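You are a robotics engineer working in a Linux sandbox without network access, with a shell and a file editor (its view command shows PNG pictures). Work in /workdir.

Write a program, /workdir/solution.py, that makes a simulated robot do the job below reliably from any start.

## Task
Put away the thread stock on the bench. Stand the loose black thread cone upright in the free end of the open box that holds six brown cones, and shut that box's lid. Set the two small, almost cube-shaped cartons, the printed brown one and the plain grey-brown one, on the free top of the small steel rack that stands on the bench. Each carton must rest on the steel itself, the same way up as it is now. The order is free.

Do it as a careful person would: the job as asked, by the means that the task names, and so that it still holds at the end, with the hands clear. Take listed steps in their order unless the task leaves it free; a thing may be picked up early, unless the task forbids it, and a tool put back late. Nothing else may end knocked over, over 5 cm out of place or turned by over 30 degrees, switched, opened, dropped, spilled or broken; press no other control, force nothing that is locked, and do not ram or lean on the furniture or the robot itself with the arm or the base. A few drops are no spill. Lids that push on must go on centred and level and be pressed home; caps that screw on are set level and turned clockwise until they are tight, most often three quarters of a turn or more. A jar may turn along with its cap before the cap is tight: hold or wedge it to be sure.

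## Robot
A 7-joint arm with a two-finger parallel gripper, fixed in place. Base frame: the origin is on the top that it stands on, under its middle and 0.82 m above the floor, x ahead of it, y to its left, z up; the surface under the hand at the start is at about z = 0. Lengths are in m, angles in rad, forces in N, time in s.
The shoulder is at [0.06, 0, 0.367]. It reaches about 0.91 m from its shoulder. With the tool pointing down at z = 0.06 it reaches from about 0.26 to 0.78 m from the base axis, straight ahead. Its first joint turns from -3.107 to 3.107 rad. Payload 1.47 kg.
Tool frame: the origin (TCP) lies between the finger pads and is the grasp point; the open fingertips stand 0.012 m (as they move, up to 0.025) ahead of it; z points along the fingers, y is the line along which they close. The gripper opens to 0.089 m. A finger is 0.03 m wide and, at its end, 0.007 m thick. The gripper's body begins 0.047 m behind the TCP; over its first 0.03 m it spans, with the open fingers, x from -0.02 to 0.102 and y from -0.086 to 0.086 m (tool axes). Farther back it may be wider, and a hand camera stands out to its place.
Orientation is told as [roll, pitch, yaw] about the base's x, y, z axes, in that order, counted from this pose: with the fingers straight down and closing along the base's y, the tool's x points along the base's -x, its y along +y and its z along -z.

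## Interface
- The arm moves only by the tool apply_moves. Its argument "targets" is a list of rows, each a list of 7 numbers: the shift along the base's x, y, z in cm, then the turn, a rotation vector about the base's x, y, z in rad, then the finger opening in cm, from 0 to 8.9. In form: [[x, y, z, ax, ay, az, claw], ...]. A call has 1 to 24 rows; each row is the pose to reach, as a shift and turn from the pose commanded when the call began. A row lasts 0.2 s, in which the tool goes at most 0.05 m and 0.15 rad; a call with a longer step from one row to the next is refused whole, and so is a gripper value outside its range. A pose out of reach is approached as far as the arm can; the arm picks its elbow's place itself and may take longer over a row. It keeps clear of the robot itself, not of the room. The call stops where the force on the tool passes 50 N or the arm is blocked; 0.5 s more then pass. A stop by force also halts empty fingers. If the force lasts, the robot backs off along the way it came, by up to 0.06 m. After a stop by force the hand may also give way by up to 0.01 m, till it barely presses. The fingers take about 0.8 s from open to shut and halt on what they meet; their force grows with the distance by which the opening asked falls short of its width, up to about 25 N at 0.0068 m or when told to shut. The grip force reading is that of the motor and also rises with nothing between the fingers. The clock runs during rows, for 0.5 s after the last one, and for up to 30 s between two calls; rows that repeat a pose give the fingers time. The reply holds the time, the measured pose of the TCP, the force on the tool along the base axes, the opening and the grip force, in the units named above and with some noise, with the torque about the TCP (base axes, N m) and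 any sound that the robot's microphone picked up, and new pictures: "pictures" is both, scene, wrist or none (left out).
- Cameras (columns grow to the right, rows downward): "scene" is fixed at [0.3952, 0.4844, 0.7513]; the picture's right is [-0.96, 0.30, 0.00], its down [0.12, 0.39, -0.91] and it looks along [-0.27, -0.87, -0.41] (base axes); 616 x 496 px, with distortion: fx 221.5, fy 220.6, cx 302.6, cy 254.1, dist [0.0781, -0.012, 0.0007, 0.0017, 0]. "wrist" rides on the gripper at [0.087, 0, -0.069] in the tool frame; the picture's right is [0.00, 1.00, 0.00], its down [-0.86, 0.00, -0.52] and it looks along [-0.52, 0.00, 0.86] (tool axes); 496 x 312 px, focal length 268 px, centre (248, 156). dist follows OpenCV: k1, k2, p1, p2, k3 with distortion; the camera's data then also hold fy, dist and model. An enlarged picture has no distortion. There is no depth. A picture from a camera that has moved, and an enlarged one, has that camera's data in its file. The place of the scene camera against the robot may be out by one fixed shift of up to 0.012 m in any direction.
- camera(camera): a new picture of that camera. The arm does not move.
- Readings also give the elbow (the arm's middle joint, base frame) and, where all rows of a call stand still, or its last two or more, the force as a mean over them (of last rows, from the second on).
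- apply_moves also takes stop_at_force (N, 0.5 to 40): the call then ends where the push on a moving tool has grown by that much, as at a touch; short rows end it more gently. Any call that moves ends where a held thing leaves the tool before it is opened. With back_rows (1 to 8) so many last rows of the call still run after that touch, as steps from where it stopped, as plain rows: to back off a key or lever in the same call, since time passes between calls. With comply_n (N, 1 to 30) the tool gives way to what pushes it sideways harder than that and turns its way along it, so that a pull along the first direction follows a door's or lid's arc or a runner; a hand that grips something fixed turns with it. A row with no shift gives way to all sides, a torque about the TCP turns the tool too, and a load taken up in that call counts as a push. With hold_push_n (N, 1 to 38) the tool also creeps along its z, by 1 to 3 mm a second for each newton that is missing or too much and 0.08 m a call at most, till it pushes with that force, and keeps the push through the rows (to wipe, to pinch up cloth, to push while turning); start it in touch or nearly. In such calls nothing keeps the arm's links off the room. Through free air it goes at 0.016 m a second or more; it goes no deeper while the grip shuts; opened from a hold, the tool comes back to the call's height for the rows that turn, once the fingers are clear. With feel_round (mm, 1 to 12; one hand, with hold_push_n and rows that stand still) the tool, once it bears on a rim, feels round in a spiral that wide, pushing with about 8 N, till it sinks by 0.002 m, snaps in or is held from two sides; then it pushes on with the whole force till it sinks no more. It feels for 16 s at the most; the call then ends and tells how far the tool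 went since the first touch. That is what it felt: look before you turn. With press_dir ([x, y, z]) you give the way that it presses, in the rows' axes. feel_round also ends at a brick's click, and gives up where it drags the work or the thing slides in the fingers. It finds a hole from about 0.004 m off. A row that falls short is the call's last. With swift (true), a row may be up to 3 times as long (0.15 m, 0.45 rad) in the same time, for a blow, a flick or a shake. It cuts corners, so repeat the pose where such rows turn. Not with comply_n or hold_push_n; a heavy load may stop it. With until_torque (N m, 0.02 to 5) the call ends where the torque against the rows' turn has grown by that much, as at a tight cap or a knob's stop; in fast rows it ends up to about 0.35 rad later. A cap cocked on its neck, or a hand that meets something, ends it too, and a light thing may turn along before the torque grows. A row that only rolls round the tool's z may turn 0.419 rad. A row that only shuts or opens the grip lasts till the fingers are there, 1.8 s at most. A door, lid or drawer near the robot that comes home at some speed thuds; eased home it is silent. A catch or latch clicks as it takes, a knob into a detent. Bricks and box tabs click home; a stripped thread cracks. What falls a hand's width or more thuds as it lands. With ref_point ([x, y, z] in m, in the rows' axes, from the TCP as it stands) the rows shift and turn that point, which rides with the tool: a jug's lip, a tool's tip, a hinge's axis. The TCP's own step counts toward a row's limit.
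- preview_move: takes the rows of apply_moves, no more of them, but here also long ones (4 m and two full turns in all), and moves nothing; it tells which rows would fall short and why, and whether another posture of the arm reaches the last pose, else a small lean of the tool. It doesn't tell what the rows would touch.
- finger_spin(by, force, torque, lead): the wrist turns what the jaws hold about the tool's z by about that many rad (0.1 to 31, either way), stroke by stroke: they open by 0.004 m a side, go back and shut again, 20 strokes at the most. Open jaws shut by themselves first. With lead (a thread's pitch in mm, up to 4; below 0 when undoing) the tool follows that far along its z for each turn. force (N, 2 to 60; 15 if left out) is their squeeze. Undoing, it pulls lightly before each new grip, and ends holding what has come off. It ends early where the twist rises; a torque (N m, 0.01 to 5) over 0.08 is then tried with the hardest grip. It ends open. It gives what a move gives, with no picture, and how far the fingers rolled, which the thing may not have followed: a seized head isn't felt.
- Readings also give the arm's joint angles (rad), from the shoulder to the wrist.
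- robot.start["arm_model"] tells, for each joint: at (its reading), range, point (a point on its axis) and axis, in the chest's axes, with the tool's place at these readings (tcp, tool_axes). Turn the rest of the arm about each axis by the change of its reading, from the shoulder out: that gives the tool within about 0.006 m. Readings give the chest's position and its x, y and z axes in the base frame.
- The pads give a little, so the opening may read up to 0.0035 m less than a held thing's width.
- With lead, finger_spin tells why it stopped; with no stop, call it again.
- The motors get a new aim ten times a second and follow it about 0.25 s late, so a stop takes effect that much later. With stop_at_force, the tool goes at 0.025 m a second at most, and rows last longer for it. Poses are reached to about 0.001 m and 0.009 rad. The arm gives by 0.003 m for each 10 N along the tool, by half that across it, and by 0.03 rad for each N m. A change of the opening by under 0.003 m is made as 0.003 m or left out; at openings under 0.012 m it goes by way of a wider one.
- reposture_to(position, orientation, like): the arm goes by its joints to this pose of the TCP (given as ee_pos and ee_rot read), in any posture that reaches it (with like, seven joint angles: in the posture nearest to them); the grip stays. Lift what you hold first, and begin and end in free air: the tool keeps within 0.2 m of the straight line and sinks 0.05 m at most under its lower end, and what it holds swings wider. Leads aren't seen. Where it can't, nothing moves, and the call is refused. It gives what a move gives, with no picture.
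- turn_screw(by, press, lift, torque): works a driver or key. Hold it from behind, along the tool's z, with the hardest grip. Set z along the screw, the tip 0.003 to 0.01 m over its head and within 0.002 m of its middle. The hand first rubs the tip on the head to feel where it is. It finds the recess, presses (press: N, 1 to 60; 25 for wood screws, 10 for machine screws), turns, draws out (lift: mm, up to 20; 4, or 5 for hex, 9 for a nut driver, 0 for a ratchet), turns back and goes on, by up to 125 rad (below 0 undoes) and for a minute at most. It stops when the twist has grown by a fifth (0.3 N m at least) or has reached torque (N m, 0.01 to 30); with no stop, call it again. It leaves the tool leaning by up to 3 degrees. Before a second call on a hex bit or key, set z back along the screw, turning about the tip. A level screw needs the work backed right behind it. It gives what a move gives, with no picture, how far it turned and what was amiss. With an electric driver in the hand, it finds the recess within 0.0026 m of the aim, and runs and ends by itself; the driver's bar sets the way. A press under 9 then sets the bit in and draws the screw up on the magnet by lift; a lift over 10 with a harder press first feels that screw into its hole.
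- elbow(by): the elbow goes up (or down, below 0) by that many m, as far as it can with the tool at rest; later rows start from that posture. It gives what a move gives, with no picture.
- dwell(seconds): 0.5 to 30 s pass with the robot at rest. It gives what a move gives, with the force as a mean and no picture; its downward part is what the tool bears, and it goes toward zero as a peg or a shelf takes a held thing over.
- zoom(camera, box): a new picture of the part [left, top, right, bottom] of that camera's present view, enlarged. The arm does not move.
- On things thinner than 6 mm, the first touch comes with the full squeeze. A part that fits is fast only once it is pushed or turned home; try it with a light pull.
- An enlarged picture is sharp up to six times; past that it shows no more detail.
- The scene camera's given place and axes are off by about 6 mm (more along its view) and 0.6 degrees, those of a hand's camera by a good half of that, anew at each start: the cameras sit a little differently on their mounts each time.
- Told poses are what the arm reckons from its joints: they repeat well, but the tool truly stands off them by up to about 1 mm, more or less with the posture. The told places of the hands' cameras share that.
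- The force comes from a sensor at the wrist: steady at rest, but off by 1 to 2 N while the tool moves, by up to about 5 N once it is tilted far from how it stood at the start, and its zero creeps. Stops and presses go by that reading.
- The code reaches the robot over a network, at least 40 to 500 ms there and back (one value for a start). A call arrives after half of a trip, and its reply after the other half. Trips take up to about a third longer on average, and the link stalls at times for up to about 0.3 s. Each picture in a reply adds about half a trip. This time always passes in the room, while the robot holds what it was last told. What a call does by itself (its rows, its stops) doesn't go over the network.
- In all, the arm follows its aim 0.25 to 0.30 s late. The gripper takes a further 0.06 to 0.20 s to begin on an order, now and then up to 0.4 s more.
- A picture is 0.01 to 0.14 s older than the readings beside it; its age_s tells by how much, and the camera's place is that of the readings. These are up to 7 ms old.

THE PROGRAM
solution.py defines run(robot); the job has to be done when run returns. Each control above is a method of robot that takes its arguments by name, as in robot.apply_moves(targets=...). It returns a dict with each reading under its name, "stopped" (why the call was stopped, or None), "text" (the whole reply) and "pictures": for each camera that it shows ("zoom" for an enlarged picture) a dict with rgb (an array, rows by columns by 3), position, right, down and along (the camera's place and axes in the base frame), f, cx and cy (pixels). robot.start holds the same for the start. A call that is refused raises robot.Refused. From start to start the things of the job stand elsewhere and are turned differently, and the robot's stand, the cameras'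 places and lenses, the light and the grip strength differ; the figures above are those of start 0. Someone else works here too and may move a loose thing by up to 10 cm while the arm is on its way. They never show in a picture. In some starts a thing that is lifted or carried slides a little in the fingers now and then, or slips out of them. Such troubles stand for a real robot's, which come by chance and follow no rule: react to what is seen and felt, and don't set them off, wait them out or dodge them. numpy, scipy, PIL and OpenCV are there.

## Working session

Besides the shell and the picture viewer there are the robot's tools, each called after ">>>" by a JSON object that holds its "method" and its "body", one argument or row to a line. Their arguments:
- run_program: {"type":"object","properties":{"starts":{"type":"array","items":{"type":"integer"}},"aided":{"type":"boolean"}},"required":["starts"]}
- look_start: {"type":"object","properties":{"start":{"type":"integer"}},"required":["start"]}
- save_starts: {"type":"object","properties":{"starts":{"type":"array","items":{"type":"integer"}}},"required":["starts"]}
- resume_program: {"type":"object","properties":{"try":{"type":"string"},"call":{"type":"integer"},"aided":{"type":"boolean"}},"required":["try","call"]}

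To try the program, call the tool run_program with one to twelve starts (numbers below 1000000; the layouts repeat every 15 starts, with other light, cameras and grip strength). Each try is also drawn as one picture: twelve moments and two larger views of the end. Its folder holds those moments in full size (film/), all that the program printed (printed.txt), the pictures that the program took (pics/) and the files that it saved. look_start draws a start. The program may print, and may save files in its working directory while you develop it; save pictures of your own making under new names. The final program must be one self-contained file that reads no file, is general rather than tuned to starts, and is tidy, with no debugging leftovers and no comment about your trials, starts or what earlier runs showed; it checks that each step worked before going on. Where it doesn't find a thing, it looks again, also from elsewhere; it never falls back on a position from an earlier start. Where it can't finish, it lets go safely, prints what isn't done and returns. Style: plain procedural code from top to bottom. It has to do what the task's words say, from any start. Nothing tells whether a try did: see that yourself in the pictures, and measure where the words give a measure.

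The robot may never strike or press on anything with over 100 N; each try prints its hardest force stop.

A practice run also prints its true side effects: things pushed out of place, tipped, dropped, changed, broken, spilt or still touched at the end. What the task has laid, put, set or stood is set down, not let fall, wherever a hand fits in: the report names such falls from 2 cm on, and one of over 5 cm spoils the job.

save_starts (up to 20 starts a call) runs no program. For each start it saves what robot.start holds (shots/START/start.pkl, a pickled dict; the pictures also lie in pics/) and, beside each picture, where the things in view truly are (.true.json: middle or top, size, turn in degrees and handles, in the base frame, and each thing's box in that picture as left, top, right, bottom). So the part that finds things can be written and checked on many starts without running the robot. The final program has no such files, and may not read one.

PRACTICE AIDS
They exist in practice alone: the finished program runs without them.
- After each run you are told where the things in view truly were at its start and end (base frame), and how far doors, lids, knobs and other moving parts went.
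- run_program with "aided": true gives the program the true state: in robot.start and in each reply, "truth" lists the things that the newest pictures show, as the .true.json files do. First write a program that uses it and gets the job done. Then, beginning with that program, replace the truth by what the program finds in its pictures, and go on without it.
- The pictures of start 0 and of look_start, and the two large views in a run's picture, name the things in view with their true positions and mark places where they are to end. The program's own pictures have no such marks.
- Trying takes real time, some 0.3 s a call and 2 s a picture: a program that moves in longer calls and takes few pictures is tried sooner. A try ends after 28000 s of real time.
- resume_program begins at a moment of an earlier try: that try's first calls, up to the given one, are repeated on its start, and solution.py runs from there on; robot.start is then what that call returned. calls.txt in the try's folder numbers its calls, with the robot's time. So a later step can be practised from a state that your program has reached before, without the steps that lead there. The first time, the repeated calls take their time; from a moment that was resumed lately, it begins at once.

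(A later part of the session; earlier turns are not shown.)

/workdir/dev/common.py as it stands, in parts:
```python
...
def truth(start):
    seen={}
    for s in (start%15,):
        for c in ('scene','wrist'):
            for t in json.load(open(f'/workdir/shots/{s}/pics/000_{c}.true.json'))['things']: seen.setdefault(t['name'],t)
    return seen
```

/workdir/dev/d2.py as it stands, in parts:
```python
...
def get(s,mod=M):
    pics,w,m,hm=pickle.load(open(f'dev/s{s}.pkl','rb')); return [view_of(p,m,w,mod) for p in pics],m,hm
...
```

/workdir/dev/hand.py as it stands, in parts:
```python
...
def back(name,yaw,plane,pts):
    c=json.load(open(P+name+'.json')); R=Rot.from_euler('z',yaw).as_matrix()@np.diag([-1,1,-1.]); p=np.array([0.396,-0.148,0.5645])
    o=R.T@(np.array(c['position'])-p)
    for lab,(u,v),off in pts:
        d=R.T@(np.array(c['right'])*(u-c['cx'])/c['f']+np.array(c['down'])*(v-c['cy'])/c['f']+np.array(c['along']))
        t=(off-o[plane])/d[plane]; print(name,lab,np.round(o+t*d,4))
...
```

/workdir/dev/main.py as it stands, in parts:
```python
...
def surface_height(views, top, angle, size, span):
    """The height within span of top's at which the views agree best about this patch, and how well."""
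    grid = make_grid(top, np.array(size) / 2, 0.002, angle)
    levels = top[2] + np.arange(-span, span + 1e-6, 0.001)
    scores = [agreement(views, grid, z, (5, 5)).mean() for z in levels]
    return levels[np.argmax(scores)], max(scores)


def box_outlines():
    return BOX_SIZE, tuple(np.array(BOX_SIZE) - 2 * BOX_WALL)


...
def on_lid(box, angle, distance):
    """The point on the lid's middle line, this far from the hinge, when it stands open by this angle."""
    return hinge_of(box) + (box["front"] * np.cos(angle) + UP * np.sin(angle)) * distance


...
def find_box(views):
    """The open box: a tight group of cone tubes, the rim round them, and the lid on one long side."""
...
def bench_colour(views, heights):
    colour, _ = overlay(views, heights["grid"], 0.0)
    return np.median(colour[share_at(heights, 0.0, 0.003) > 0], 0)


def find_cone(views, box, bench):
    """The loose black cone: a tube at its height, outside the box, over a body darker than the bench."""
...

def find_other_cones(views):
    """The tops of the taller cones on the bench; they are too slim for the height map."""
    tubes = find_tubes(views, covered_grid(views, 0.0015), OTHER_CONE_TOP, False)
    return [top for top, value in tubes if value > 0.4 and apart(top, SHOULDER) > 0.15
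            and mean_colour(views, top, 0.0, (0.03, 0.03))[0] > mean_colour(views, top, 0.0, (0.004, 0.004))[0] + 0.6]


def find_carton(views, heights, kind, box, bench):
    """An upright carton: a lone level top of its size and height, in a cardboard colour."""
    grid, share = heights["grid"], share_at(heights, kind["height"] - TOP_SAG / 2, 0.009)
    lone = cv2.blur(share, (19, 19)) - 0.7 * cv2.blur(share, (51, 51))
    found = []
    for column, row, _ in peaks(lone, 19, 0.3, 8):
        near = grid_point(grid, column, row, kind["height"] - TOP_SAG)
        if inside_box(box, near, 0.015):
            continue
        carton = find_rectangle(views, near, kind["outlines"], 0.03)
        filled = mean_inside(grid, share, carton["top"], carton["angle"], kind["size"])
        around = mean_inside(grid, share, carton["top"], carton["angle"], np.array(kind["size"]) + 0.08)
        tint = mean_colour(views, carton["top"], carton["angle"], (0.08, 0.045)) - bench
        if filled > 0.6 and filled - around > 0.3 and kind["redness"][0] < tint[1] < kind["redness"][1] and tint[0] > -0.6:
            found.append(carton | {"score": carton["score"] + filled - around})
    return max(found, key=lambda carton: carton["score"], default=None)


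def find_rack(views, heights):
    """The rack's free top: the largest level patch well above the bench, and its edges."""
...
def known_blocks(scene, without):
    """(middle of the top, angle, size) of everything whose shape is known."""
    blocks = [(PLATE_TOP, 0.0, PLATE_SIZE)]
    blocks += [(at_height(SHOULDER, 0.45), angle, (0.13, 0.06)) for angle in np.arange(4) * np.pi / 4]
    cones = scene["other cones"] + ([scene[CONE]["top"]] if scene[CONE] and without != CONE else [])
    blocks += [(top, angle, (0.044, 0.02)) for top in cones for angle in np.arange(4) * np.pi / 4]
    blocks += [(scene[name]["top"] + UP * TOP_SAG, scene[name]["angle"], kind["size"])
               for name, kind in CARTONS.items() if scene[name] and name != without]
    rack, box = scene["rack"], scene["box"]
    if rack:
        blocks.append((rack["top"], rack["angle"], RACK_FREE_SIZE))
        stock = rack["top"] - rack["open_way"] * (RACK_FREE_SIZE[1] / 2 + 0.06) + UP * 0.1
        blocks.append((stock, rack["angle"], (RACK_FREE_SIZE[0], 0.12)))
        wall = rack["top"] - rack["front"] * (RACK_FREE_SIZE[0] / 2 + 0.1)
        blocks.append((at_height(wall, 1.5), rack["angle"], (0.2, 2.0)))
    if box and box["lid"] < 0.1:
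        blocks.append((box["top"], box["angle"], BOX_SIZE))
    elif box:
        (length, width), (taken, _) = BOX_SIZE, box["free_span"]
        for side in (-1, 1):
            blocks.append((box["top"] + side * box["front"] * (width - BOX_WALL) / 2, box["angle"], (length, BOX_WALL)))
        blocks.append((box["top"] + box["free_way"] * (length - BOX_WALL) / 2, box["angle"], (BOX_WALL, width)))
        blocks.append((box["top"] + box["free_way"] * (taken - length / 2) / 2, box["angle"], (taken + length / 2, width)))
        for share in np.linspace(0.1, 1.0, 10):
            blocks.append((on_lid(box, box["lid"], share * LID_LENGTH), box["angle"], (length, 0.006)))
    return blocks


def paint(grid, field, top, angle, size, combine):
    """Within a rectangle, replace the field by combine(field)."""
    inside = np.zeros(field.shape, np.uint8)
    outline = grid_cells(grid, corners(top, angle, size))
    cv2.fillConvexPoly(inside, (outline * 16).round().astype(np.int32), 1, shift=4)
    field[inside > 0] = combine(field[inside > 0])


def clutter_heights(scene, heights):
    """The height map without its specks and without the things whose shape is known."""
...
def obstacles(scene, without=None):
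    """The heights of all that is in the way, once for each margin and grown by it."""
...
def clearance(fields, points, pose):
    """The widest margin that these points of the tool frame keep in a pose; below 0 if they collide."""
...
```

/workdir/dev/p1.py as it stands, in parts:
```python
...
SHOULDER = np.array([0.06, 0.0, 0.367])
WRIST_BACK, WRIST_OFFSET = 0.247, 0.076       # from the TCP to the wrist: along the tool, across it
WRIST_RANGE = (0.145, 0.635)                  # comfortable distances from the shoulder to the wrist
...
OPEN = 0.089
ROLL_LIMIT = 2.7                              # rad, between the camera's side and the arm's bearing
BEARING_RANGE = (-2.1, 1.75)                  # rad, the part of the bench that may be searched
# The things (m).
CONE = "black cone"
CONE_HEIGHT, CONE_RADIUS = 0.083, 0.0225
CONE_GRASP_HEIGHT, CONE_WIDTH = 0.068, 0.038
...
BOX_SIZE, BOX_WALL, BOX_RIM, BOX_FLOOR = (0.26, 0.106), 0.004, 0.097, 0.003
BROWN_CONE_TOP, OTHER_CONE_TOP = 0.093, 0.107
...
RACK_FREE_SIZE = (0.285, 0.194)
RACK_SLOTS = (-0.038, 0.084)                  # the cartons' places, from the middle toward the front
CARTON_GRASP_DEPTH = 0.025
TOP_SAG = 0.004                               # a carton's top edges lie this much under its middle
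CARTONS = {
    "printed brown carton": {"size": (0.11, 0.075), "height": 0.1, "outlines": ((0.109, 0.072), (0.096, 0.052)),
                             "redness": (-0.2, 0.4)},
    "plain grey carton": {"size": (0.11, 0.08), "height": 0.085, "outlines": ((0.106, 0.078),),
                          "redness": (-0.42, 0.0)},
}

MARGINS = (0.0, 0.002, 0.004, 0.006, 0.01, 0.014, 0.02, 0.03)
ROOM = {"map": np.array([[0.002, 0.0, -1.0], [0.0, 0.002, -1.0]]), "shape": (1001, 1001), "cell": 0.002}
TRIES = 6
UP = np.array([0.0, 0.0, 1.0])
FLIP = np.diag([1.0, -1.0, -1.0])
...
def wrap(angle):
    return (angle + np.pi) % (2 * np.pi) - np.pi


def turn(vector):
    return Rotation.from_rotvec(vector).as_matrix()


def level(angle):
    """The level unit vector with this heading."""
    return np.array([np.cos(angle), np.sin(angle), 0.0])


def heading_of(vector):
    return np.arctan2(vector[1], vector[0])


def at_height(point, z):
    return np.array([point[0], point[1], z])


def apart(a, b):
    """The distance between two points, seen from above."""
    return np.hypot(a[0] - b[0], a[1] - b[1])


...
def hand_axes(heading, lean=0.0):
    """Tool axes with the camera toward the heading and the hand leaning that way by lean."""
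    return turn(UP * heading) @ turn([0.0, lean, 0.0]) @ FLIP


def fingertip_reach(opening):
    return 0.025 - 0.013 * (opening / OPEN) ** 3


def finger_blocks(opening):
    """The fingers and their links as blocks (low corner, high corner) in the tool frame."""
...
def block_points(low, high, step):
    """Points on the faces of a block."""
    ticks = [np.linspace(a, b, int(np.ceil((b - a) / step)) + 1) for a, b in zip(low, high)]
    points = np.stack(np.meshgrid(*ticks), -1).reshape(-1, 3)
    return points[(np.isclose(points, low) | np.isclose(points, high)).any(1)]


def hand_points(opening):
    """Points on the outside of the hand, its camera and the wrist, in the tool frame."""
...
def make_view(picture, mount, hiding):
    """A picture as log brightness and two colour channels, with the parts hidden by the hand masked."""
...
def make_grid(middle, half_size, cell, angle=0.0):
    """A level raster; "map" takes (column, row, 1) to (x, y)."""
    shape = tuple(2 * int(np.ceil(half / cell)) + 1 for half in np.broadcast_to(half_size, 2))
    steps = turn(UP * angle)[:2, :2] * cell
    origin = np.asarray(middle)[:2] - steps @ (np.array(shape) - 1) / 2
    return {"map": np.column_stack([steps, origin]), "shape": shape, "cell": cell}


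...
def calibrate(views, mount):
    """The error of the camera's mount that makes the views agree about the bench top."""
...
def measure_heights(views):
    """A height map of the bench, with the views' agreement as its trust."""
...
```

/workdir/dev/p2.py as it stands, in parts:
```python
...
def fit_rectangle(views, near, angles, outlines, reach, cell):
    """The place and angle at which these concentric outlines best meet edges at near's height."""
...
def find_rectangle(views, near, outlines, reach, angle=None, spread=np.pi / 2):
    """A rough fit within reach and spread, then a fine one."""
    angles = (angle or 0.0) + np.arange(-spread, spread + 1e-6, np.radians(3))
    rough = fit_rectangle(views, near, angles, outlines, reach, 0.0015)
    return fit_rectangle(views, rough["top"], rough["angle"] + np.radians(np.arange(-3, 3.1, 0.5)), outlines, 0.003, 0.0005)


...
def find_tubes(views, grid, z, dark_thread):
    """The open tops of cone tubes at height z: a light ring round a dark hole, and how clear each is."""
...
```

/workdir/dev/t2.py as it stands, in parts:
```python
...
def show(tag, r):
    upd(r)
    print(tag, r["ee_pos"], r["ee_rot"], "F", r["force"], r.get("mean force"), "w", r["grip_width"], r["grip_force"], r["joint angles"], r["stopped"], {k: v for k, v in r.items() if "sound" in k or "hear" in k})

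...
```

View /workdir/v/a.png

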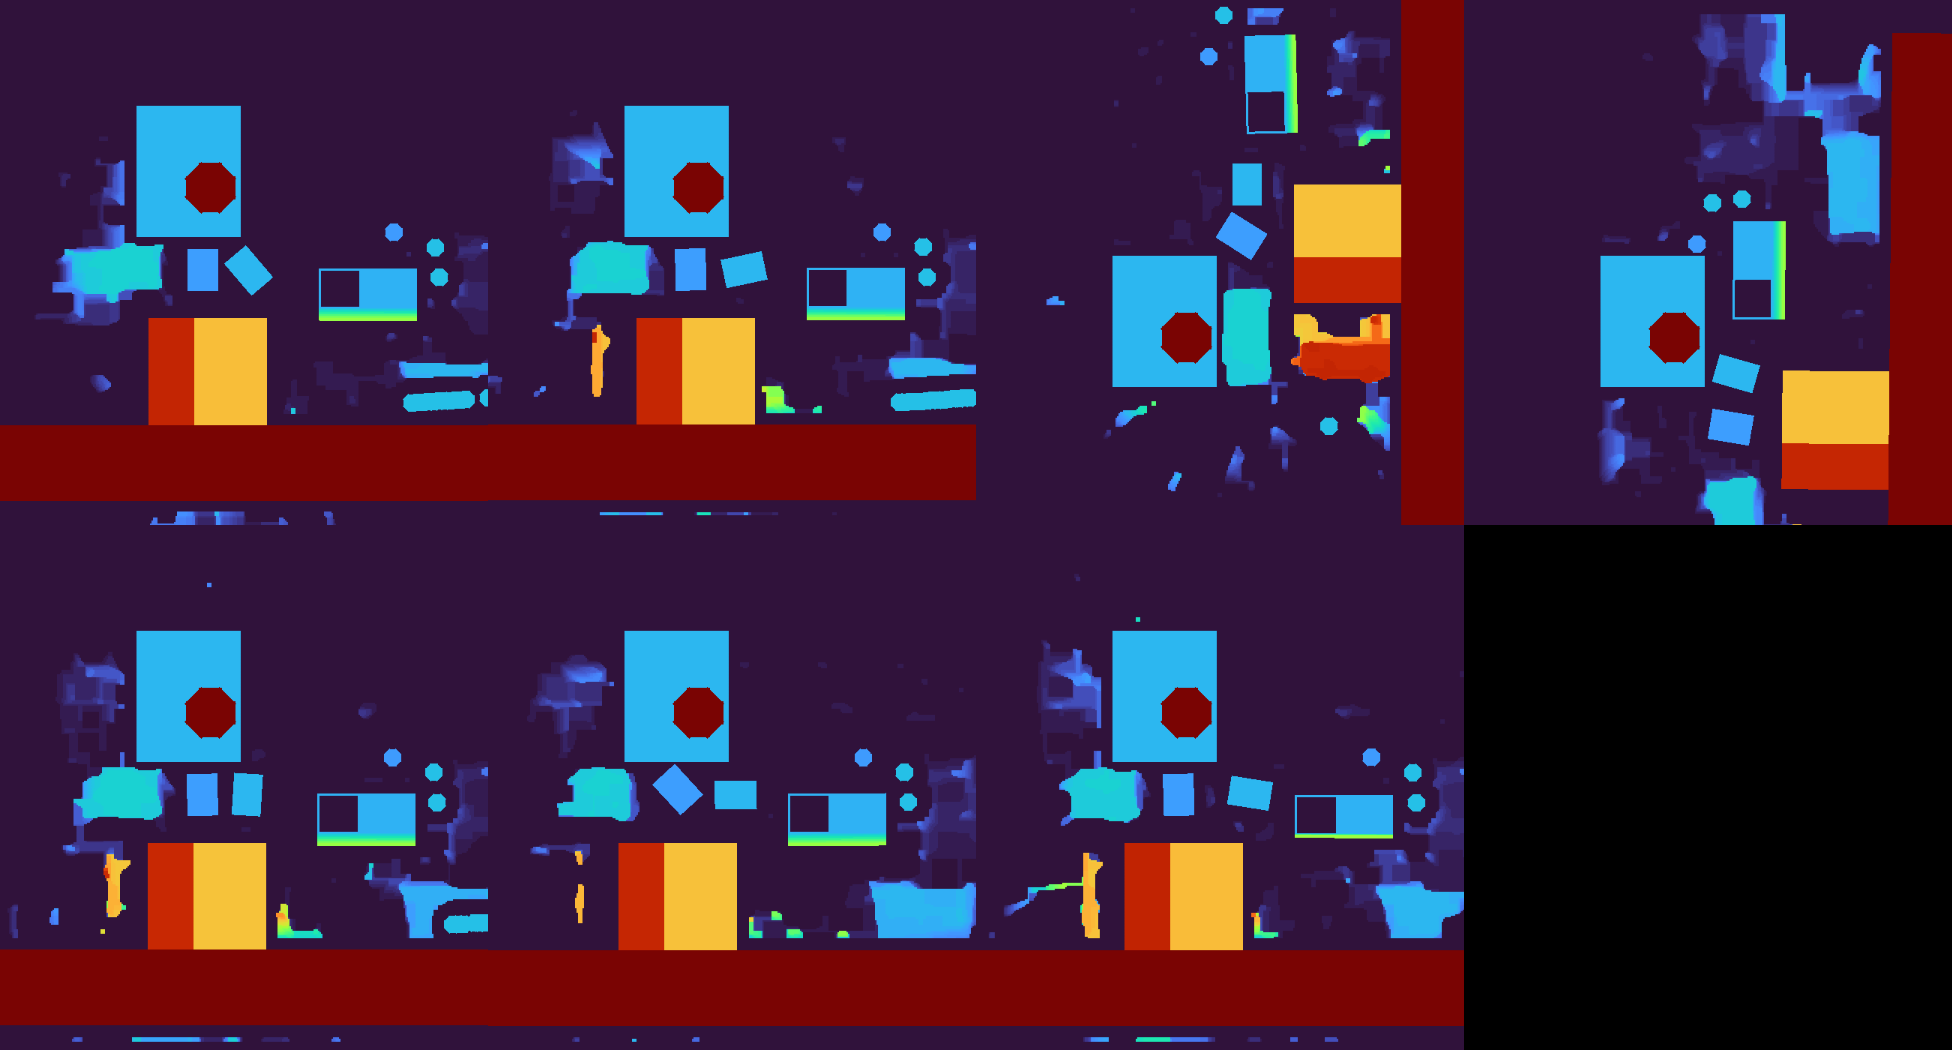

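```bash
cd /workdir/dev; python3 - <<'E'
p3=open('p3.py').read()
a=p3.index('def find_other_cones'); b=p3.index('def find_carton')
p3=p3[:a]+'''def find_other_cones(views, cone):
    """The tops of the taller cones near the black one; they are too slim for the height map."""
    tubes = find_tubes(views, make_grid(cone["top"], 0.22, 0.0015), OTHER_CONE_TOP, False)
    return [top for top, value in tubes if value > 0.4 and apart(top, cone["top"]) > 0.04]


'''+p3[b:]
p3=p3.replace('''(RACK_FREE_SIZE[1] / 2 + 0.06) + UP * 0.1
        blocks.append((stock, rack["angle"], (RACK_FREE_SIZE[0], 0.12)))''','''(RACK_FREE_SIZE[1] / 2 + 0.18) + UP * 0.1
        blocks.append((stock, rack["angle"], (RACK_FREE_SIZE[0], 0.36)))''')
open('p3.py','w').write(p3)
E
cat > p4.py <<'E'


# ---------------------------------------------------------------- moving

class Setback(Exception):
    """A step did not go as expected, so the bench has to be looked at anew."""


def bearing(point):
    return heading_of(point - SHOULDER)


def shifted(pose, shift):
    return pose[0] + shift, pose[1]


def backed(pose, distance):
    """The pose drawn back along the fingers."""
    return shifted(pose, -pose[1][:, 2] * distance)


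def overreach(pose, spare=0.0):
    """By how much a pose puts the wrist too near to the shoulder or too far from it."""
    wrist = backed(pose, WRIST_BACK)[0] - SHOULDER
    along = wrist @ pose[1][:, 2]
    distance = np.hypot(along, np.sqrt(max(wrist @ wrist - along ** 2, 0.0)) - WRIST_OFFSET)
    return max(0.0, WRIST_RANGE[0] + spare - distance, distance - WRIST_RANGE[1] + spare)


def into_reach(pose):
    """The pose, moved toward the arm's axis or away from it as far as needed to be reached."""
    step = level(bearing(pose[0])) * (0.004 if apart(pose[0], SHOULDER) < 0.35 else -0.004)
    return next((moved for moved in (shifted(pose, step * k) for k in range(100)) if not overreach(moved)), pose)


def to_polar(pose, roll_near=0.0):
    """Radius, bearing, height, tilt (two parts) and roll of a pose, as seen from the arm's axis."""
    local = turn(-UP * bearing(pose[0])) @ pose[1] @ FLIP
    side = np.cross(UP, local[:, 2])
    tilt = side * np.arctan2(np.linalg.norm(side), local[2, 2]) / max(np.linalg.norm(side), 1e-9)
    roll = roll_near + wrap(heading_of(turn(-tilt) @ local[:, 0]) - roll_near)
    return np.array([apart(pose[0], SHOULDER), bearing(pose[0]), pose[0][2], tilt[0], tilt[1], roll])


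def from_polar(polar):
    radius, angle, z, tilt_x, tilt_y, roll = polar
    return (at_height(SHOULDER, z) + radius * level(angle),
            turn(UP * angle) @ turn([tilt_x, tilt_y, 0.0]) @ turn(UP * roll) @ FLIP)


def record(job, reply):
    job["reading"] = reply
    axes = Rotation.from_euler("xyz", reply["ee_rot"]).as_matrix() @ np.diag([-1.0, 1.0, -1.0])
    job["pose"] = np.array(reply["ee_pos"], float), axes
    return reply


def send(job, poses, **options):
    """One call that passes through these poses."""
    position, axes = job["pose"]
    rows = [[*((point - position) * 100), *Rotation.from_matrix(turned @ axes.T).as_rotvec(), job["opening"] * 100]
            for point, turned in poses]
    return record(job, job["robot"].apply_moves(targets=np.array(rows).tolist(), **options))


def paced(path, speed):
    """The path cut into rows of 0.2 s, with a soft start and end."""
    points = np.array([point for point, _ in path])
    turns = Rotation.from_matrix([axes for _, axes in path])
    times = np.cumsum(np.append(0, 1e-6 + np.maximum(np.linalg.norm(np.diff(points, axis=0), axis=1) / speed,
                                                     (turns[1:] * turns[:-1].inv()).magnitude() / 0.6)))
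    shares = np.concatenate([[0.35], np.ones(int(np.ceil(times[-1] / 0.2))), [0.35]])
    ticks = np.minimum(np.cumsum(shares) / shares.sum() * times[-1], times[-1])
    return list(zip(np.column_stack([np.interp(ticks, times, column) for column in points.T]),
                    Slerp(times, turns)(ticks).as_matrix()))


def follow(job, path, speed, **options):
    """Go along a path; returns why the arm was stopped, or None."""
    poses = paced([job["pose"]] + path, speed)
    while poses:
        reply = send(job, poses[:22], **options)
        check_grip(job)
        if reply["stopped"]:
            return reply["stopped"]
        if np.linalg.norm(job["pose"][0] - poses[:22][-1][0]) > 0.008:
            return "the arm fell short"
        poses = poses[22:]
    return None


def move(job, path, speed, **options):
    """Go along a path that should be free."""
    stopped = follow(job, path, speed, **options)
    if stopped:
        raise Setback(stopped)


def feel_down(job, z, force):
    """Go straight down to height z at most; returns whether something was met."""
    return bool(follow(job, [(at_height(job["pose"][0], z), job["pose"][1])], 0.015, stop_at_force=force))


def set_opening(job, opening):
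    if abs(opening - job["opening"]) > 1e-4:
        job["opening"] = opening
        send(job, [job["pose"]] * 2)


def check_grip(job):
    """Notice when the thing in the hand is gone."""
    held, reading = job["held"], job["reading"]
    if held and (reading["grip_force"] < 3 or reading["grip_width"] < held["least width"]):
        job["held"] = None
        raise Setback(f"the {held['name']} is not between the fingers")


def route(job, goal):
    """The lowest way round the arm's axis to a pose that keeps the hand and its load clear."""
    start, end = to_polar(job["pose"], -job["reading"]["joint angles"][6]), to_polar(goal)
    fields = obstacles(job["scene"], job["held"] and job["held"]["name"])
    points = np.vstack([hand_points(job["opening"])] + ([job["held"]["points"]] if job["held"] else []))
    ways = []
    for z in np.arange(min(start[2], end[2]), 0.6, 0.03):
        raised = [np.where(np.arange(6) == 2, np.maximum(polar, z), polar) for polar in (start, end)]
        legs = [[into_reach(from_polar(polar)) for polar in np.linspace(a, b, count)]
                for a, b, count in ((start, raised[0], 12), (*raised, 40), (raised[1], end, 12))]
        rising, crossing, sinking = ([clearance(fields, points, pose) for pose in leg] for leg in legs)
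        room = min(min(crossing), *(min(leg) for leg, end_room in ((rising, rising[0]), (sinking, sinking[-1]))
                                    if min(leg) < end_room), MARGINS[-1])
        ways.append((room, sum(legs, []) + [goal]))
        if room == MARGINS[-1]:
            break
    return max(ways, key=lambda way: way[0])[1]


def travel(job, goal):
    move(job, route(job, goal), 0.13 if job["held"] else 0.2)


def look(job):
    """A view from the hand camera, once the arm stands still."""
    picture = send(job, [job["pose"]], pictures="wrist")["pictures"]["wrist"]
    position, axes = job["pose"]
    hiding = [block_points(*block, 1.0) for block in finger_blocks(job["reading"]["grip_width"])]
    hiding += [job["held"]["points"]] if job["held"] else []
    return make_view(picture, job["mount"], [position + points @ axes.T for points in hiding])
E
cat > p5.py <<'E'


# ---------------------------------------------------------------- surveying

def look_from(job, places):
    """Views straight down from these (radius, bearing, height, roll)."""
    views = []
    for radius, angle, z, roll in places:
        travel(job, into_reach((at_height(SHOULDER, z) + radius * level(angle), hand_axes(angle + roll, -0.4))))
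        views.append(look(job))
    return views


def sweep(job, low, high):
    """Views along two arcs between these bearings."""
    low, high = np.clip([low, high], *BEARING_RANGE)
    angles = np.linspace(low, high, int(np.ceil((high - low) / 0.3)) + 1)
    return look_from(job, [(0.42, angle, 0.55, -np.pi / 2) for angle in angles]
                     + [(0.28, angle, 0.55, np.pi / 2) for angle in angles[::-1]])


def read_scene(job, views):
    """Find the things that are still to be handled, and map all else."""
    scene, done = job["scene"], job["done"]
    loose = [name for name in (CONE, *CARTONS) if name not in done and not (job["held"] and job["held"]["name"] == name)]
    if LID not in done:
        scene["box"] = find_box(views)
        if scene["box"]:
            top = scene["box"]["top"]
            radius = min(apart(top, SHOULDER), 0.6)
            views = views + look_from(job, [(radius, bearing(top) + side * 0.15 / radius, 0.42, 0.0) for side in (-1, 0, 1)])
            scene["box"] = find_box(views)
    heights = measure_heights(views)
    bench = bench_colour(views, heights)
    scene["rack"] = scene["rack"] or find_rack(views, heights)
    for name in loose:
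        scene[name] = (find_cone(views, scene["box"], bench) if name == CONE
                       else find_carton(views, heights, CARTONS[name], scene["box"], bench))
    if CONE in loose and scene[CONE]:
        scene["other cones"] = find_other_cones(views, scene[CONE])
    scene["clutter"] = clutter_heights(scene, heights)


def survey(job, everywhere=False):
    """Look the bench over, farther round if anything is missing."""
    scene = job["scene"]
    if not job["held"]:
        set_opening(job, 0.0)
    known = [bearing(scene[name]["top"]) for name in THINGS if scene[name]]
    here = bearing(job["pose"][0])
    views = sweep(job, *(BEARING_RANGE if everywhere else (min(known) - 0.4, max(known) + 0.4) if known
                         else (here - 1.25, here + 1.25)))
    job["mount"] = calibrate(views, job["mount"])
    read_scene(job, views)
    if not everywhere and not all(scene[name] for name in THINGS):
        survey(job, everywhere=True)


def needed(job, name):
    if job["scene"][name] is None:
        raise Setback(f"the {name} was not found")
    return job["scene"][name]


def confirm_outline(view, thing, outlines):
    """The thing's top as a close view shows it, if it still stands where it was found."""
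    here = find_rectangle([view], thing["top"], outlines, 0.008, thing["angle"], 0.1)
    anywhere = fit_rectangle([view], thing["top"], np.radians(np.arange(0, 180, 3)), outlines, 0.1, 0.0015)
    if here["score"] < max(0.25, anywhere["score"] - 0.05):
        raise Setback("it no longer stands where it was")
    return here


def confirm_tube(view, top, reach):
    """The top of the cone's tube as a close view shows it, if it stands within reach of this place."""
    tubes = [point for point, _ in find_tubes([view], make_grid(top, reach + 0.025, 0.0005), top[2], True)
             if apart(point, top) < reach]
    if not tubes:
        raise Setback(f"the {CONE} does not stand where it should")
    return tubes[0]


# ---------------------------------------------------------------- choosing hand poses

def rating(job, fields, points, poses):
    """How well these poses suit: their clearance, less what they ask of the arm."""
    roll = max(abs(to_polar(pose)[5]) for pose in poses)
    strain = max(2 * overreach(pose) + 0.2 * overreach(pose, 0.025) for pose in poses)
    failed = sum(np.linalg.norm(pose[0] - point) < 0.01 and np.linalg.norm(pose[1] - axes) < 0.3
                 for pose in poses[:1] for point, axes in job["failed poses"])
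    if roll > ROLL_LIMIT or strain > 0.1:
        return -1.0
    room = min(clearance(fields, points, pose) for pose in poses)
    return (min(room, 0.016) if room >= 0 else -0.05) + 0.1 * room - strain - 0.001 * roll - 0.02 * failed


def with_ways(pose):
    """A grasp, with the way to it along the fingers and the way straight up from it."""
    return [pose] + [backed(pose, d) for d in (0.03, 0.07, 0.15)] + [shifted(pose, UP * d) for d in (0.04, 0.08, 0.13)]


def best_of(job, fields, points, options):
    """(rating, pose) of the best of these (pose, handicap)."""
    return max(((rating(job, fields, points, with_ways(pose)) - handicap, pose) for pose, handicap in options),
               key=lambda option: option[0])


def load_points(pose, top, angle, size, height):
    """Points on a thing that stands on the bench, in the tool frame of the pose that grasps it."""
    points = block_points((-size[0] / 2, -size[1] / 2, -height), (size[0] / 2, size[1] / 2, 0.0), 0.012)
    return (top + points @ turn(UP * angle).T - pose[0]) @ pose[1]


def lean_of(pose):
    return np.arcsin(-pose[1][2, 0])


def plan_cone_grasp(job, fields, lean):
    point = at_height(job["scene"][CONE]["top"], CONE_GRASP_HEIGHT)
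    return best_of(job, fields, hand_points(CONE_WIDTH + 0.026),
                   [((point, hand_axes(heading, lean)), 0.0) for heading in np.radians(np.arange(0, 360, 15))])


def plan_cone_place(job, fields, lean):
    box = job["scene"]["box"]
    middle = at_height(box["top"], BOX_FLOOR + CONE_GRASP_HEIGHT) + box["free_way"] * np.mean(box["free_span"])
    return best_of(job, fields, hand_points(CONE_WIDTH + 0.014),
                   [((middle + box["front"] * shift, hand_axes(heading_of(box["front"]) + angle, lean)),
                     0.1 * abs(shift) + 0.0005 * abs(angle))
                    for shift in (0.0, 0.007, 0.014) for angle in np.radians(np.arange(-180, 180, 15))])


def plan_cone(job):
    """The grasp that suits both the cone's place and the box; the hand keeps its lean between them."""
    fields = obstacles(job["scene"], CONE)
    plans = []
    for lean in np.arange(-0.5, 0.51, 0.1):
        (taking, grasp), (putting, _) = plan_cone_grasp(job, fields, lean), plan_cone_place(job, fields, lean)
        plans.append((min(taking, putting) + 0.2 * (taking + putting) - 0.004 * abs(lean), grasp))
    return max(plans, key=lambda plan: plan[0])[1]


def carton_opening(name):
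    return min(OPEN, CARTONS[name]["size"][1] + 0.013)


def plan_carton(job, name):
    """(rating, grasp) across the carton's narrow way."""
    carton = job["scene"][name]
    point = at_height(carton["top"], CARTONS[name]["height"] - CARTON_GRASP_DEPTH)
    return best_of(job, obstacles(job["scene"], name), hand_points(carton_opening(name)),
                   [((point + level(heading) * shift, hand_axes(heading, lean)), 0.012 * abs(lean) + 0.4 * abs(shift))
                    for heading in (carton["angle"], carton["angle"] + np.pi)
                    for lean in np.arange(-0.5, 0.51, 0.1) for shift in (0.0, -0.01, 0.01, -0.02, 0.02)])


def plan_lid_sweep(job):
    """The path on which the shut fingertips swing the lid over, from behind it to the box's rim."""
    box = job["scene"]["box"]
    fields = obstacles(job["scene"] | {"box": None})
    angles = np.linspace(min(box["lid"] + 0.45, 2.35), 0.2, 16)
    tips = [on_lid(box, angle + 0.1, 0.085) - box["front"] * 0.012 * np.sin(angle) for angle in angles]
    tips = [tips[0] - box["front"] * 0.02] + tips[1:-1] + [on_lid(box, 0.0, 0.085) + UP * 0.028]
    paths = []
    for shift in (0.0, -0.04, 0.04, -0.08, 0.08):
        for lean in np.arange(-0.4, 0.41, 0.1):
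            for side in (1, -1):
                axes = turn(level(bearing(box["top"]) + np.pi / 2) * lean) @ hand_axes(heading_of(side * box["front"]))
                path = [backed((tip + box["free_way"] * shift, axes), fingertip_reach(0.0)) for tip in tips]
                path = [shifted(path[0], UP * 0.08)] + path
                score = rating(job, fields, hand_points(0.0), path[:2] + path[5::4] + [shifted(path[-1], -UP * 0.03)])
                paths.append((score - 0.05 * abs(shift) - 0.02 * abs(lean) + 0.002 * side, path))
    return max(paths, key=lambda path: path[0])[1]


# ---------------------------------------------------------------- the job

def reach_for(job, grasp):
    """Bring the open fingers round a thing, stopping at the first touch."""
    try:
        move(job, [backed(grasp, 0.06), grasp], 0.025, stop_at_force=4)
    except Setback:
        job["failed poses"].append(grasp)
        raise


def take_up(job, name, opening, least_width, top, angle, size):
    """Close on a thing, check that it is held and lift it."""
    set_opening(job, opening)
    job["held"] = {"name": name, "least width": least_width, "grasp": job["pose"],
                   "points": load_points(job["pose"], top, angle, size, top[2] + 0.02)}
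    check_grip(job)
    move(job, [shifted(job["pose"], UP * 0.12)], 0.08)


def set_down(job, place, opening, from_height):
    """Lower what is held by touch until it stands at this pose, let go and draw back."""
    move(job, [shifted(place, UP * from_height)], 0.08)
    touched = feel_down(job, place[0][2] - 0.012, 3)
    if not touched or job["pose"][0][2] > place[0][2] + 0.035:
        job["failed poses"].append(place)
        raise Setback(f"the {job['held']['name']} did not come to rest at the expected height")
    job["held"] = None
    set_opening(job, opening)
    move(job, [shifted(job["pose"], UP * 0.07)], 0.05)


def take_cone(job):
    cone, _ = needed(job, CONE), needed(job, "box")
    grasp = plan_cone(job)
    set_opening(job, CONE_WIDTH + 0.026)
    travel(job, backed(grasp, 0.15))
    for distance in (0.15, 0.07):
        move(job, [backed(grasp, distance)], 0.08)
        cone["top"] = confirm_tube(look(job), cone["top"], 0.012)
        grasp = at_height(cone["top"], CONE_GRASP_HEIGHT), grasp[1]
    reach_for(job, grasp)
    take_up(job, CONE, 0.02, CONE_WIDTH - 0.012, cone["top"], heading_of(grasp[1][:, 0]), (0.04, 0.04))


def stow_cone(job):
    """Stand the black cone in the free end of the box."""
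    if not job["held"]:
        take_cone(job)
    box = needed(job, "box")
    _, place = plan_cone_place(job, obstacles(job["scene"], CONE), lean_of(job["held"]["grasp"]))
    travel(job, shifted(place, UP * 0.14))
    shift = confirm_outline(look(job), box, box_outlines())["top"] - box["top"]
    box["top"], place = box["top"] + shift, shifted(place, shift)
    set_down(job, place, CONE_WIDTH + 0.014, 0.12)
    move(job, [shifted(place, UP * 0.11), backed(shifted(place, UP * 0.05), 0.1)], 0.08)
    job["scene"][CONE] = {"top": confirm_tube(look(job), at_height(place[0], BOX_FLOOR + CONE_HEIGHT), 0.02)}


def shut_lid(job):
    """Swing the lid over and press it home."""
    box = needed(job, "box")
    path = plan_lid_sweep(job)
    set_opening(job, 0.0)
    travel(job, path[0])
    move(job, path[1:2], 0.025, stop_at_force=4)
    move(job, path[2:], 0.05)
    tip_drop = -fingertip_reach(0.0) * path[-1][1][2, 2]
    for force in (15, 25, 38):
        feel_down(job, BOX_RIM + tip_drop - 0.02, force)
        if job["pose"][0][2] - tip_drop < BOX_RIM + 0.004:
            break
    move(job, [shifted(job["pose"], UP * 0.05), backed(shifted(job["pose"], UP * 0.05), 0.08)], 0.08)
    views = [look(job)]
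    move(job, [shifted(job["pose"], box["free_way"] * 0.06)], 0.1)
    views.append(look(job))
    z, _ = surface_height(views, on_lid(box, 0.0, 0.09), box["angle"], (0.22, 0.02), 0.015)
    if z > BOX_RIM + 0.006:
        raise Setback("the lid is not down")
    box["lid"] = 0.0


def take_carton(job, name):
    kind, carton = CARTONS[name], needed(job, name)
    needed(job, "rack")
    _, grasp = plan_carton(job, name)
    set_opening(job, carton_opening(name))
    travel(job, backed(grasp, 0.15))
    for distance in (0.15, 0.08):
        move(job, [backed(grasp, distance)], 0.08)
        seen = confirm_outline(look(job), carton, kind["outlines"])
        twist = turn(UP * (seen["angle"] - carton["angle"]))
        grasp = seen["top"] + twist @ (grasp[0] - carton["top"]), twist @ grasp[1]
        carton.update(seen)
    reach_for(job, grasp)
    take_up(job, name, kind["size"][1] - 0.005, kind["size"][1] - 0.01, carton["top"], carton["angle"], kind["size"])


def shelve_carton(job, name):
    """Set a carton on the rack, the first at the back and the second in front of it."""
    if not job["held"]:
        take_carton(job, name)
    kind, rack, grasp = CARTONS[name], job["scene"]["rack"], job["held"]["grasp"]
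    slot = rack["top"] + rack["front"] * RACK_SLOTS[len(job["done"] & set(CARTONS))] + rack["open_way"] * 0.008
    offset = (grasp[0] - at_height(job["scene"][name]["top"], 0.0)) @ grasp[1]
    turns = [hand_axes(heading_of(side * rack["open_way"]), lean_of(grasp)) for side in (1, -1)]
    _, place = best_of(job, obstacles(job["scene"], name), hand_points(carton_opening(name)),
                       [((slot + axes @ offset, axes), 0.0) for axes in turns])
    travel(job, shifted(place, UP * 0.06))
    set_down(job, place, carton_opening(name), 0.04)
    move(job, [backed(shifted(place, UP * 0.04), 0.08)], 0.08)
    carton = {"top": slot + UP * (kind["height"] - TOP_SAG), "angle": heading_of(rack["open_way"])}
    job["scene"][name] = confirm_outline(look(job), carton, kind["outlines"])


def next_step(job):
    """The next thing to do: the cone, the lid, then the carton that is easier to take."""
    if job["held"]:
        return job["held"]["name"]
    left = [name for name in (CONE, LID, *CARTONS) if name not in job["done"] and job["tries"][name] < TRIES]
    left = [name for name in left if name != LID or CONE in job["done"]]
    if left and left[0] in CARTONS:
        return max(left, key=lambda name: plan_carton(job, name)[0] if job["scene"][name] else -2.0)
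    return left[0] if left else None


def back_off(job):
    """Rise clear after a setback."""
    follow(job, [backed(job["pose"], 0.0 if job["held"] else 0.05), into_reach(shifted(job["pose"], UP * 0.12))], 0.06)


def put_back(job):
    """Return what is held to where it stood."""
    name, grasp = job["held"]["name"], job["held"]["grasp"]
    travel(job, shifted(grasp, UP * 0.12))
    feel_down(job, grasp[0][2] - 0.01, 3)
    job["held"] = None
    set_opening(job, carton_opening(name) if name in CARTONS else CONE_WIDTH + 0.026)
    back_off(job)


def run(robot):
    scene = dict.fromkeys(THINGS) | {"other cones": [], "clutter": np.zeros(ROOM["shape"], np.float32)}
    job = {"robot": robot, "scene": scene, "opening": OPEN, "mount": np.zeros(6), "held": None,
           "done": set(), "tries": dict.fromkeys((CONE, LID, *CARTONS), 0), "failed poses": []}
    record(job, robot.start)
    surveyed = False
    name = CONE
    while name:
        try:
            if not surveyed:
                back_off(job) if any(job["tries"].values()) else None
                survey(job)
                surveyed = True
                name = next_step(job)
            if job["held"] and job["tries"][name] >= TRIES:
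                put_back(job)
            elif name == CONE:
                stow_cone(job)
                job["done"].add(name)
            elif name == LID:
                shut_lid(job)
                job["done"].add(name)
            elif name:
                shelve_carton(job, name)
                job["done"].add(name)
        except (Setback, robot.Refused) as trouble:
            print(f"{name}: {trouble}")
            job["tries"][name] += 1
            surveyed = False
            if job["tries"][name] > TRIES + 2:
                break
        name = next_step(job)
    follow(job, [into_reach(shifted(job["pose"], UP * 0.05))], 0.1)
    left = [name for name in job["tries"] if name not in job["done"]]
    print("Not done: " + ", ".join(left) if left else "The job is done.")
E
python3 - <<'E'
p1=open('/workdir/dev/p1.py').read()
p1=p1.replace('CONE = "black cone"\n','CONE, LID = "black cone", "lid"\n')
p1=p1.replace('''
MARGINS =''','''THINGS = ("box", "rack", CONE, *CARTONS)

MARGINS =''')
open('/workdir/dev/p1.py','w').write(p1)
E
cat > tail.py <<'E'


# ---- dev logging
import sys, time, pickle
_run, _record = run, record
np.set_printoptions(precision=4, suppress=True, linewidth=220)
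_last = {}
def record(job, reply):
    _record(job, reply)
    _last["n"] = _last.get("n", -1) + 1
    st = (reply.get("stopped") or "")[:110]
    print(f"  [{_last['n']}] t={reply['t']} pos={reply['ee_pos']} rot={reply['ee_rot']} F={reply['force']} w={reply['grip_width']} g={reply['grip_force']} J={reply['joint angles']} {reply.get('heard') or ''} {st}")
    for t in reply.get("truth", []):
        if t["name"] in ("Sitarvik thread box", "grey thread box") or (t["name"] == "thread cone" and abs(t["size"][2] - 0.083) < 0.002) or (t["name"] == "lid" and abs(t["pivot"][2] - 0.098) < 0.01 and t["now"] > 0.5):
            key = (t.get("pivot") or t["centre"], t.get("yaw"), t.get("tilt"), t.get("now"))
            old = _last.get(t["name"])
            if old is None or np.linalg.norm(np.subtract(old[0], key[0])) > 0.002 or old[2] != key[2] or old[3] != key[3]:
                print("      TRUTH", t["name"], key)
                _last[t["name"]] = key
    return reply
def _logged(name, show):
    f = globals()[name]
    def g(*a, **k):
        t0 = time.process_time()
        try:
            r = f(*a, **k)
        except Setback as e:
            print(f"> {name} SETBACK {e}"); raise
        print(f"> {name} ({time.process_time() - t0:.1f}s)", show(r, *a)); sys.stdout.flush()
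        return r
    globals()[name] = g
def _pose(p): return f"{p[0]} head={np.degrees(heading_of(p[1][:, 0])):.0f} lean={lean_of(p):.2f} roll={to_polar(p)[5]:.2f}"
_logged("read_scene", lambda r, job, views: (job["mount"], {k: v for k, v in job["scene"].items() if k != "clutter"}))
_logged("confirm_tube", lambda r, v, top, reach: (r, r - top))
_logged("confirm_outline", lambda r, v, th, o: (r, r["top"] - th["top"]))
_logged("plan_cone", lambda r, job: _pose(r))
_logged("plan_carton", lambda r, job, name: (name, round(r[0], 4), _pose(r[1])))
_logged("plan_lid_sweep", lambda r, job: (_pose(r[1]), r[-1][0]))
_logged("surface_height", lambda r, *a: r)
_logged("set_down", lambda r, job, place, *a: _pose(place))
def run(robot):
    out = sys.stdout
    sys.stdout = open("log.txt", "w")
    try:
        _run(robot)
    finally:
        sys.stdout.flush(); sys.stdout = out
        print("".join(l[:200] for l in open("log.txt") if l[0] not in " >")[-900:])
E
cat > build.sh <<'E'
cd /workdir/dev; cat p1.py p2.py p3.py p4.py p5.py > main.py
if [ "$1" = final ]; then cp main.py ../solution.py; else cat main.py tail.py > ../solution.py; fi
python3 -m pyflakes main.py 2>/dev/null; python3 -c "import ast;ast.parse(open('/workdir/solution.py').read())"; wc -l main.py
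E
sh build.sh; cd ..; cat > dev/d9.py <<'E'
import sys; sys.path.insert(0,'dev')
from d2 import *
np.set_printoptions(precision=3,suppress=True,linewidth=200)
def true_scene(s):
    T=truth(s); lid=T['lid']; ax=np.array(lid['axis']); fr=np.cross(M.UP,ax)
    box=dict(top=M.at_height(np.array(lid['pivot'])+fr*0.053,M.BOX_RIM),angle=M.heading_of(ax),front=fr,free_way=-ax,free_span=(0.023,0.126),lid=np.radians(105))
    c=M.at_height(T['thread cone']['centre'],0.083)
    sc={'box':box,M.CONE:{'top':c},'rack':dict(top=np.array(T['bench rack shelf']['top']),angle=M.heading_of(fr),front=fr,open_way=ax),
        'other cones':[M.at_height(c+ax*.11-fr*.04,.107),M.at_height(c+ax*.12-fr*.12,.107)],'clutter':np.zeros(M.ROOM['shape'],np.float32)}
    for n,tn,off in zip(M.CARTONS,('Sitarvik thread box','grey thread box'),(90,0)):
        sc[n]=dict(top=M.at_height(T[tn]['centre'],M.CARTONS[n]['height']-M.TOP_SAG),angle=np.radians(T[tn]['yaw']+off))
    green=box['top']-ax*(0.65 if s!=7 else 0.65)+fr*0.05
    M.paint(M.ROOM,sc['clutter'],M.at_height(green,.13),box['angle'],(0.26,0.125),lambda o:0.13)
    return sc
def P(p): return f"{p[0]} head={np.degrees(M.heading_of(p[1][:, 0])):.0f} lean={M.lean_of(p):.2f} roll={M.to_polar(p)[5]:.2f}"
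if __name__=='__main__':
  for s in range(15):
    job={'scene':true_scene(s),'failed poses':[]}; print('==',s)
    if s in(0,1,3,7,12):
        t=time.time(); g=M.plan_cone(job); F=M.obstacles(job['scene'],M.CONE); r,p=M.plan_cone_place(job,F,M.lean_of(g))
        print(' cone',P(g),M.clearance(F,M.hand_points(.064),g),'| place',round(r,4),P(p),M.clearance(F,M.hand_points(.052),p),round(time.time()-t,1))
        t=time.time(); L=M.plan_lid_sweep(job); print(' lid',P(L[1]),L[-1][0],round(time.time()-t,1))
    for n in M.CARTONS:
        t=time.time(); r,g=M.plan_carton(job,n); print(' ',n[:5],round(r,4),P(g),M.clearance(M.obstacles(job['scene'],n),M.hand_points(M.carton_opening(n)),g),round(M.apart(g[0],job['scene'][n]['top']),3),round(time.time()-t,1))
E
python3 dev/d9.py
```

```text
1059 main.py
== 0
 cone [ 0.55  -0.12   0.068] head=-60 lean=-0.00 roll=-0.81 0.03 | place 0.0022 [ 0.405 -0.27   0.071] head=90 lean=-0.00 roll=2.23 0.004 2.7
 lid [ 0.48  -0.414  0.18 ] head=90 lean=0.00 roll=2.35 [ 0.48  -0.238  0.15 ] 0.6
  print 0.0173 [ 0.163 -0.221  0.075] head=-49 lean=-0.00 roll=0.28 0.02 0.0 0.3
  plain -0.0523 [ 0.04 -0.22  0.06] head=-90 lean=0.10 roll=0.09 -0.01 0.0 0.3
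== 1
 cone [ 0.6   -0.12   0.068] head=-60 lean=-0.00 roll=-0.83 0.03 | place 0.0022 [ 0.456 -0.27   0.071] head=90 lean=-0.00 roll=2.17 0.004 1.6
 lid [ 0.53  -0.414  0.18 ] head=90 lean=0.00 roll=2.29 [ 0.53  -0.238  0.15 ] 0.4
  print 0.0131 [ 0.196 -0.233  0.075] head=-85 lean=-0.10 roll=-0.44 0.014 0.0 0.5
  plain -0.0523 [ 0.072 -0.22   0.06 ] head=-90 lean=0.10 roll=-0.05 -0.01 0.0 0.4
== 2
  print 0.0167 [ 0.183 -0.22   0.075] head=12 lean=-0.00 roll=1.27 0.02 0.0 0.4
  plain -0.0523 [ 0.04 -0.22  0.06] head=-90 lean=0.10 roll=0.09 -0.01 0.0 0.3
== 3
 cone [0.12  0.75  0.068] head=-120 lean=0.20 roll=2.70 0.02 | place 0.0003 [0.27  0.606 0.071] head=180 lean=0.20 roll=1.90 0.002 1.6
 lid [0.413 0.598 0.18 ] head=180 lean=0.03 roll=2.10 [0.237 0.598 0.15 ] 0.3
  print 0.0186 [0.22  0.41  0.075] head=90 lean=-0.00 roll=0.37 0.03 0.0 0.3
  plain 0.0095 [0.205 0.272 0.06 ] head=149 lean=-0.00 roll=1.52 0.01 0.0 0.4
== 4
  print 0.0186 [0.22  0.41  0.075] head=90 lean=-0.00 roll=0.37 0.03 0.0 0.3
  plain 0.0043 [0.213 0.272 0.06 ] head=-25 lean=0.10 roll=-1.49 0.01 0.01 0.4
== 5
  print 0.0174 [ 0.225 -0.217  0.075] head=37 lean=-0.00 roll=1.57 0.03 0.0 0.4
  plain -0.0523 [ 0.04 -0.22  0.06] head=-90 lean=0.10 roll=0.09 -0.01 0.0 0.3
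== 6
  print 0.0186 [0.22  0.41  0.075] head=90 lean=-0.00 roll=0.37 0.03 0.0 0.3
  plain -0.0005 [0.181 0.275 0.06 ] head=8 lean=-0.20 roll=-1.02 0.01 0.02 0.4
== 7
 cone [0.12  0.25  0.068] head=90 lean=-0.00 roll=0.24 0.014 | place -0.0004 [0.27  0.105 0.071] head=180 lean=-0.00 roll=2.68 0.004 1.6
 lid [0.414 0.18  0.18 ] head=180 lean=0.00 roll=2.67 [0.238 0.18  0.15 ] 0.4
  print -0.02 [ 0.224 -0.097  0.075] head=-16 lean=0.10 roll=0.25 0.006 0.0 0.4
  plain 0.0101 [ 0.21 -0.24  0.06] head=-9 lean=-0.00 roll=0.86 0.01 0.0 0.6
== 8
  print 0.0182 [ 0.219 -0.211  0.075] head=-99 lean=-0.00 roll=-0.80 0.03 0.0 0.6
  plain 0.0146 [ 0.056 -0.222  0.06 ] head=-41 lean=0.10 roll=0.87 0.02 0.0 0.6
== 9
  print 0.0166 [ 0.17  -0.224  0.075] head=19 lean=-0.00 roll=1.45 0.02 0.0 0.5
  plain -0.0529 [ 0.021 -0.219  0.06 ] head=-70 lean=0.10 roll=0.53 -0.01 0.0 0.6
== 10
  print 0.0146 [ 0.155 -0.23   0.075] head=-115 lean=-0.00 roll=-0.83 0.014 0.0 0.6
  plain 0.0001 [ 0.014 -0.217  0.06 ] head=-4 lean=-0.00 roll=1.71 0.006 0.0 0.4
== 11
  print 0.0138 [ 0.161 -0.218  0.075] head=-94 lean=-0.00 roll=-0.50 0.014 0.0 0.3
  plain -0.0523 [ 0.04 -0.22  0.06] head=-90 lean=0.10 roll=0.09 -0.01 0.0 0.3
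== 12
 cone [ 0.5   -0.12   0.068] head=-60 lean=-0.00 roll=-0.78 0.03 | place 0.0021 [ 0.355 -0.27   0.071] head=90 lean=-0.00 roll=2.31 0.004 1.6
 lid [ 0.43  -0.414  0.18 ] head=90 lean=0.00 roll=2.41 [ 0.43  -0.238  0.15 ] 0.4
  print 0.0145 [ 0.16  -0.22   0.075] head=-0 lean=0.20 roll=1.14 0.02 0.0 0.4
  plain 0.0114 [ 0.004 -0.205  0.06 ] head=-47 lean=0.20 roll=1.02 0.014 0.0 0.4
== 13
  print 0.0062 [ 0.198 -0.224  0.075] head=-84 lean=-0.00 roll=-0.45 0.006 0.0 0.3
  plain -0.0523 [ 0.09 -0.22  0.06] head=-90 lean=0.10 roll=-0.14 -0.01 0.0 0.3
== 14
  print 0.0182 [ 0.228 -0.214  0.075] head=-8 lean=-0.00 roll=0.77 0.03 0.0 0.4
  plain -0.0523 [ 0.04 -0.22  0.06] head=-90 lean=0.10 roll=0.09 -0.01 0.0 0.3
```

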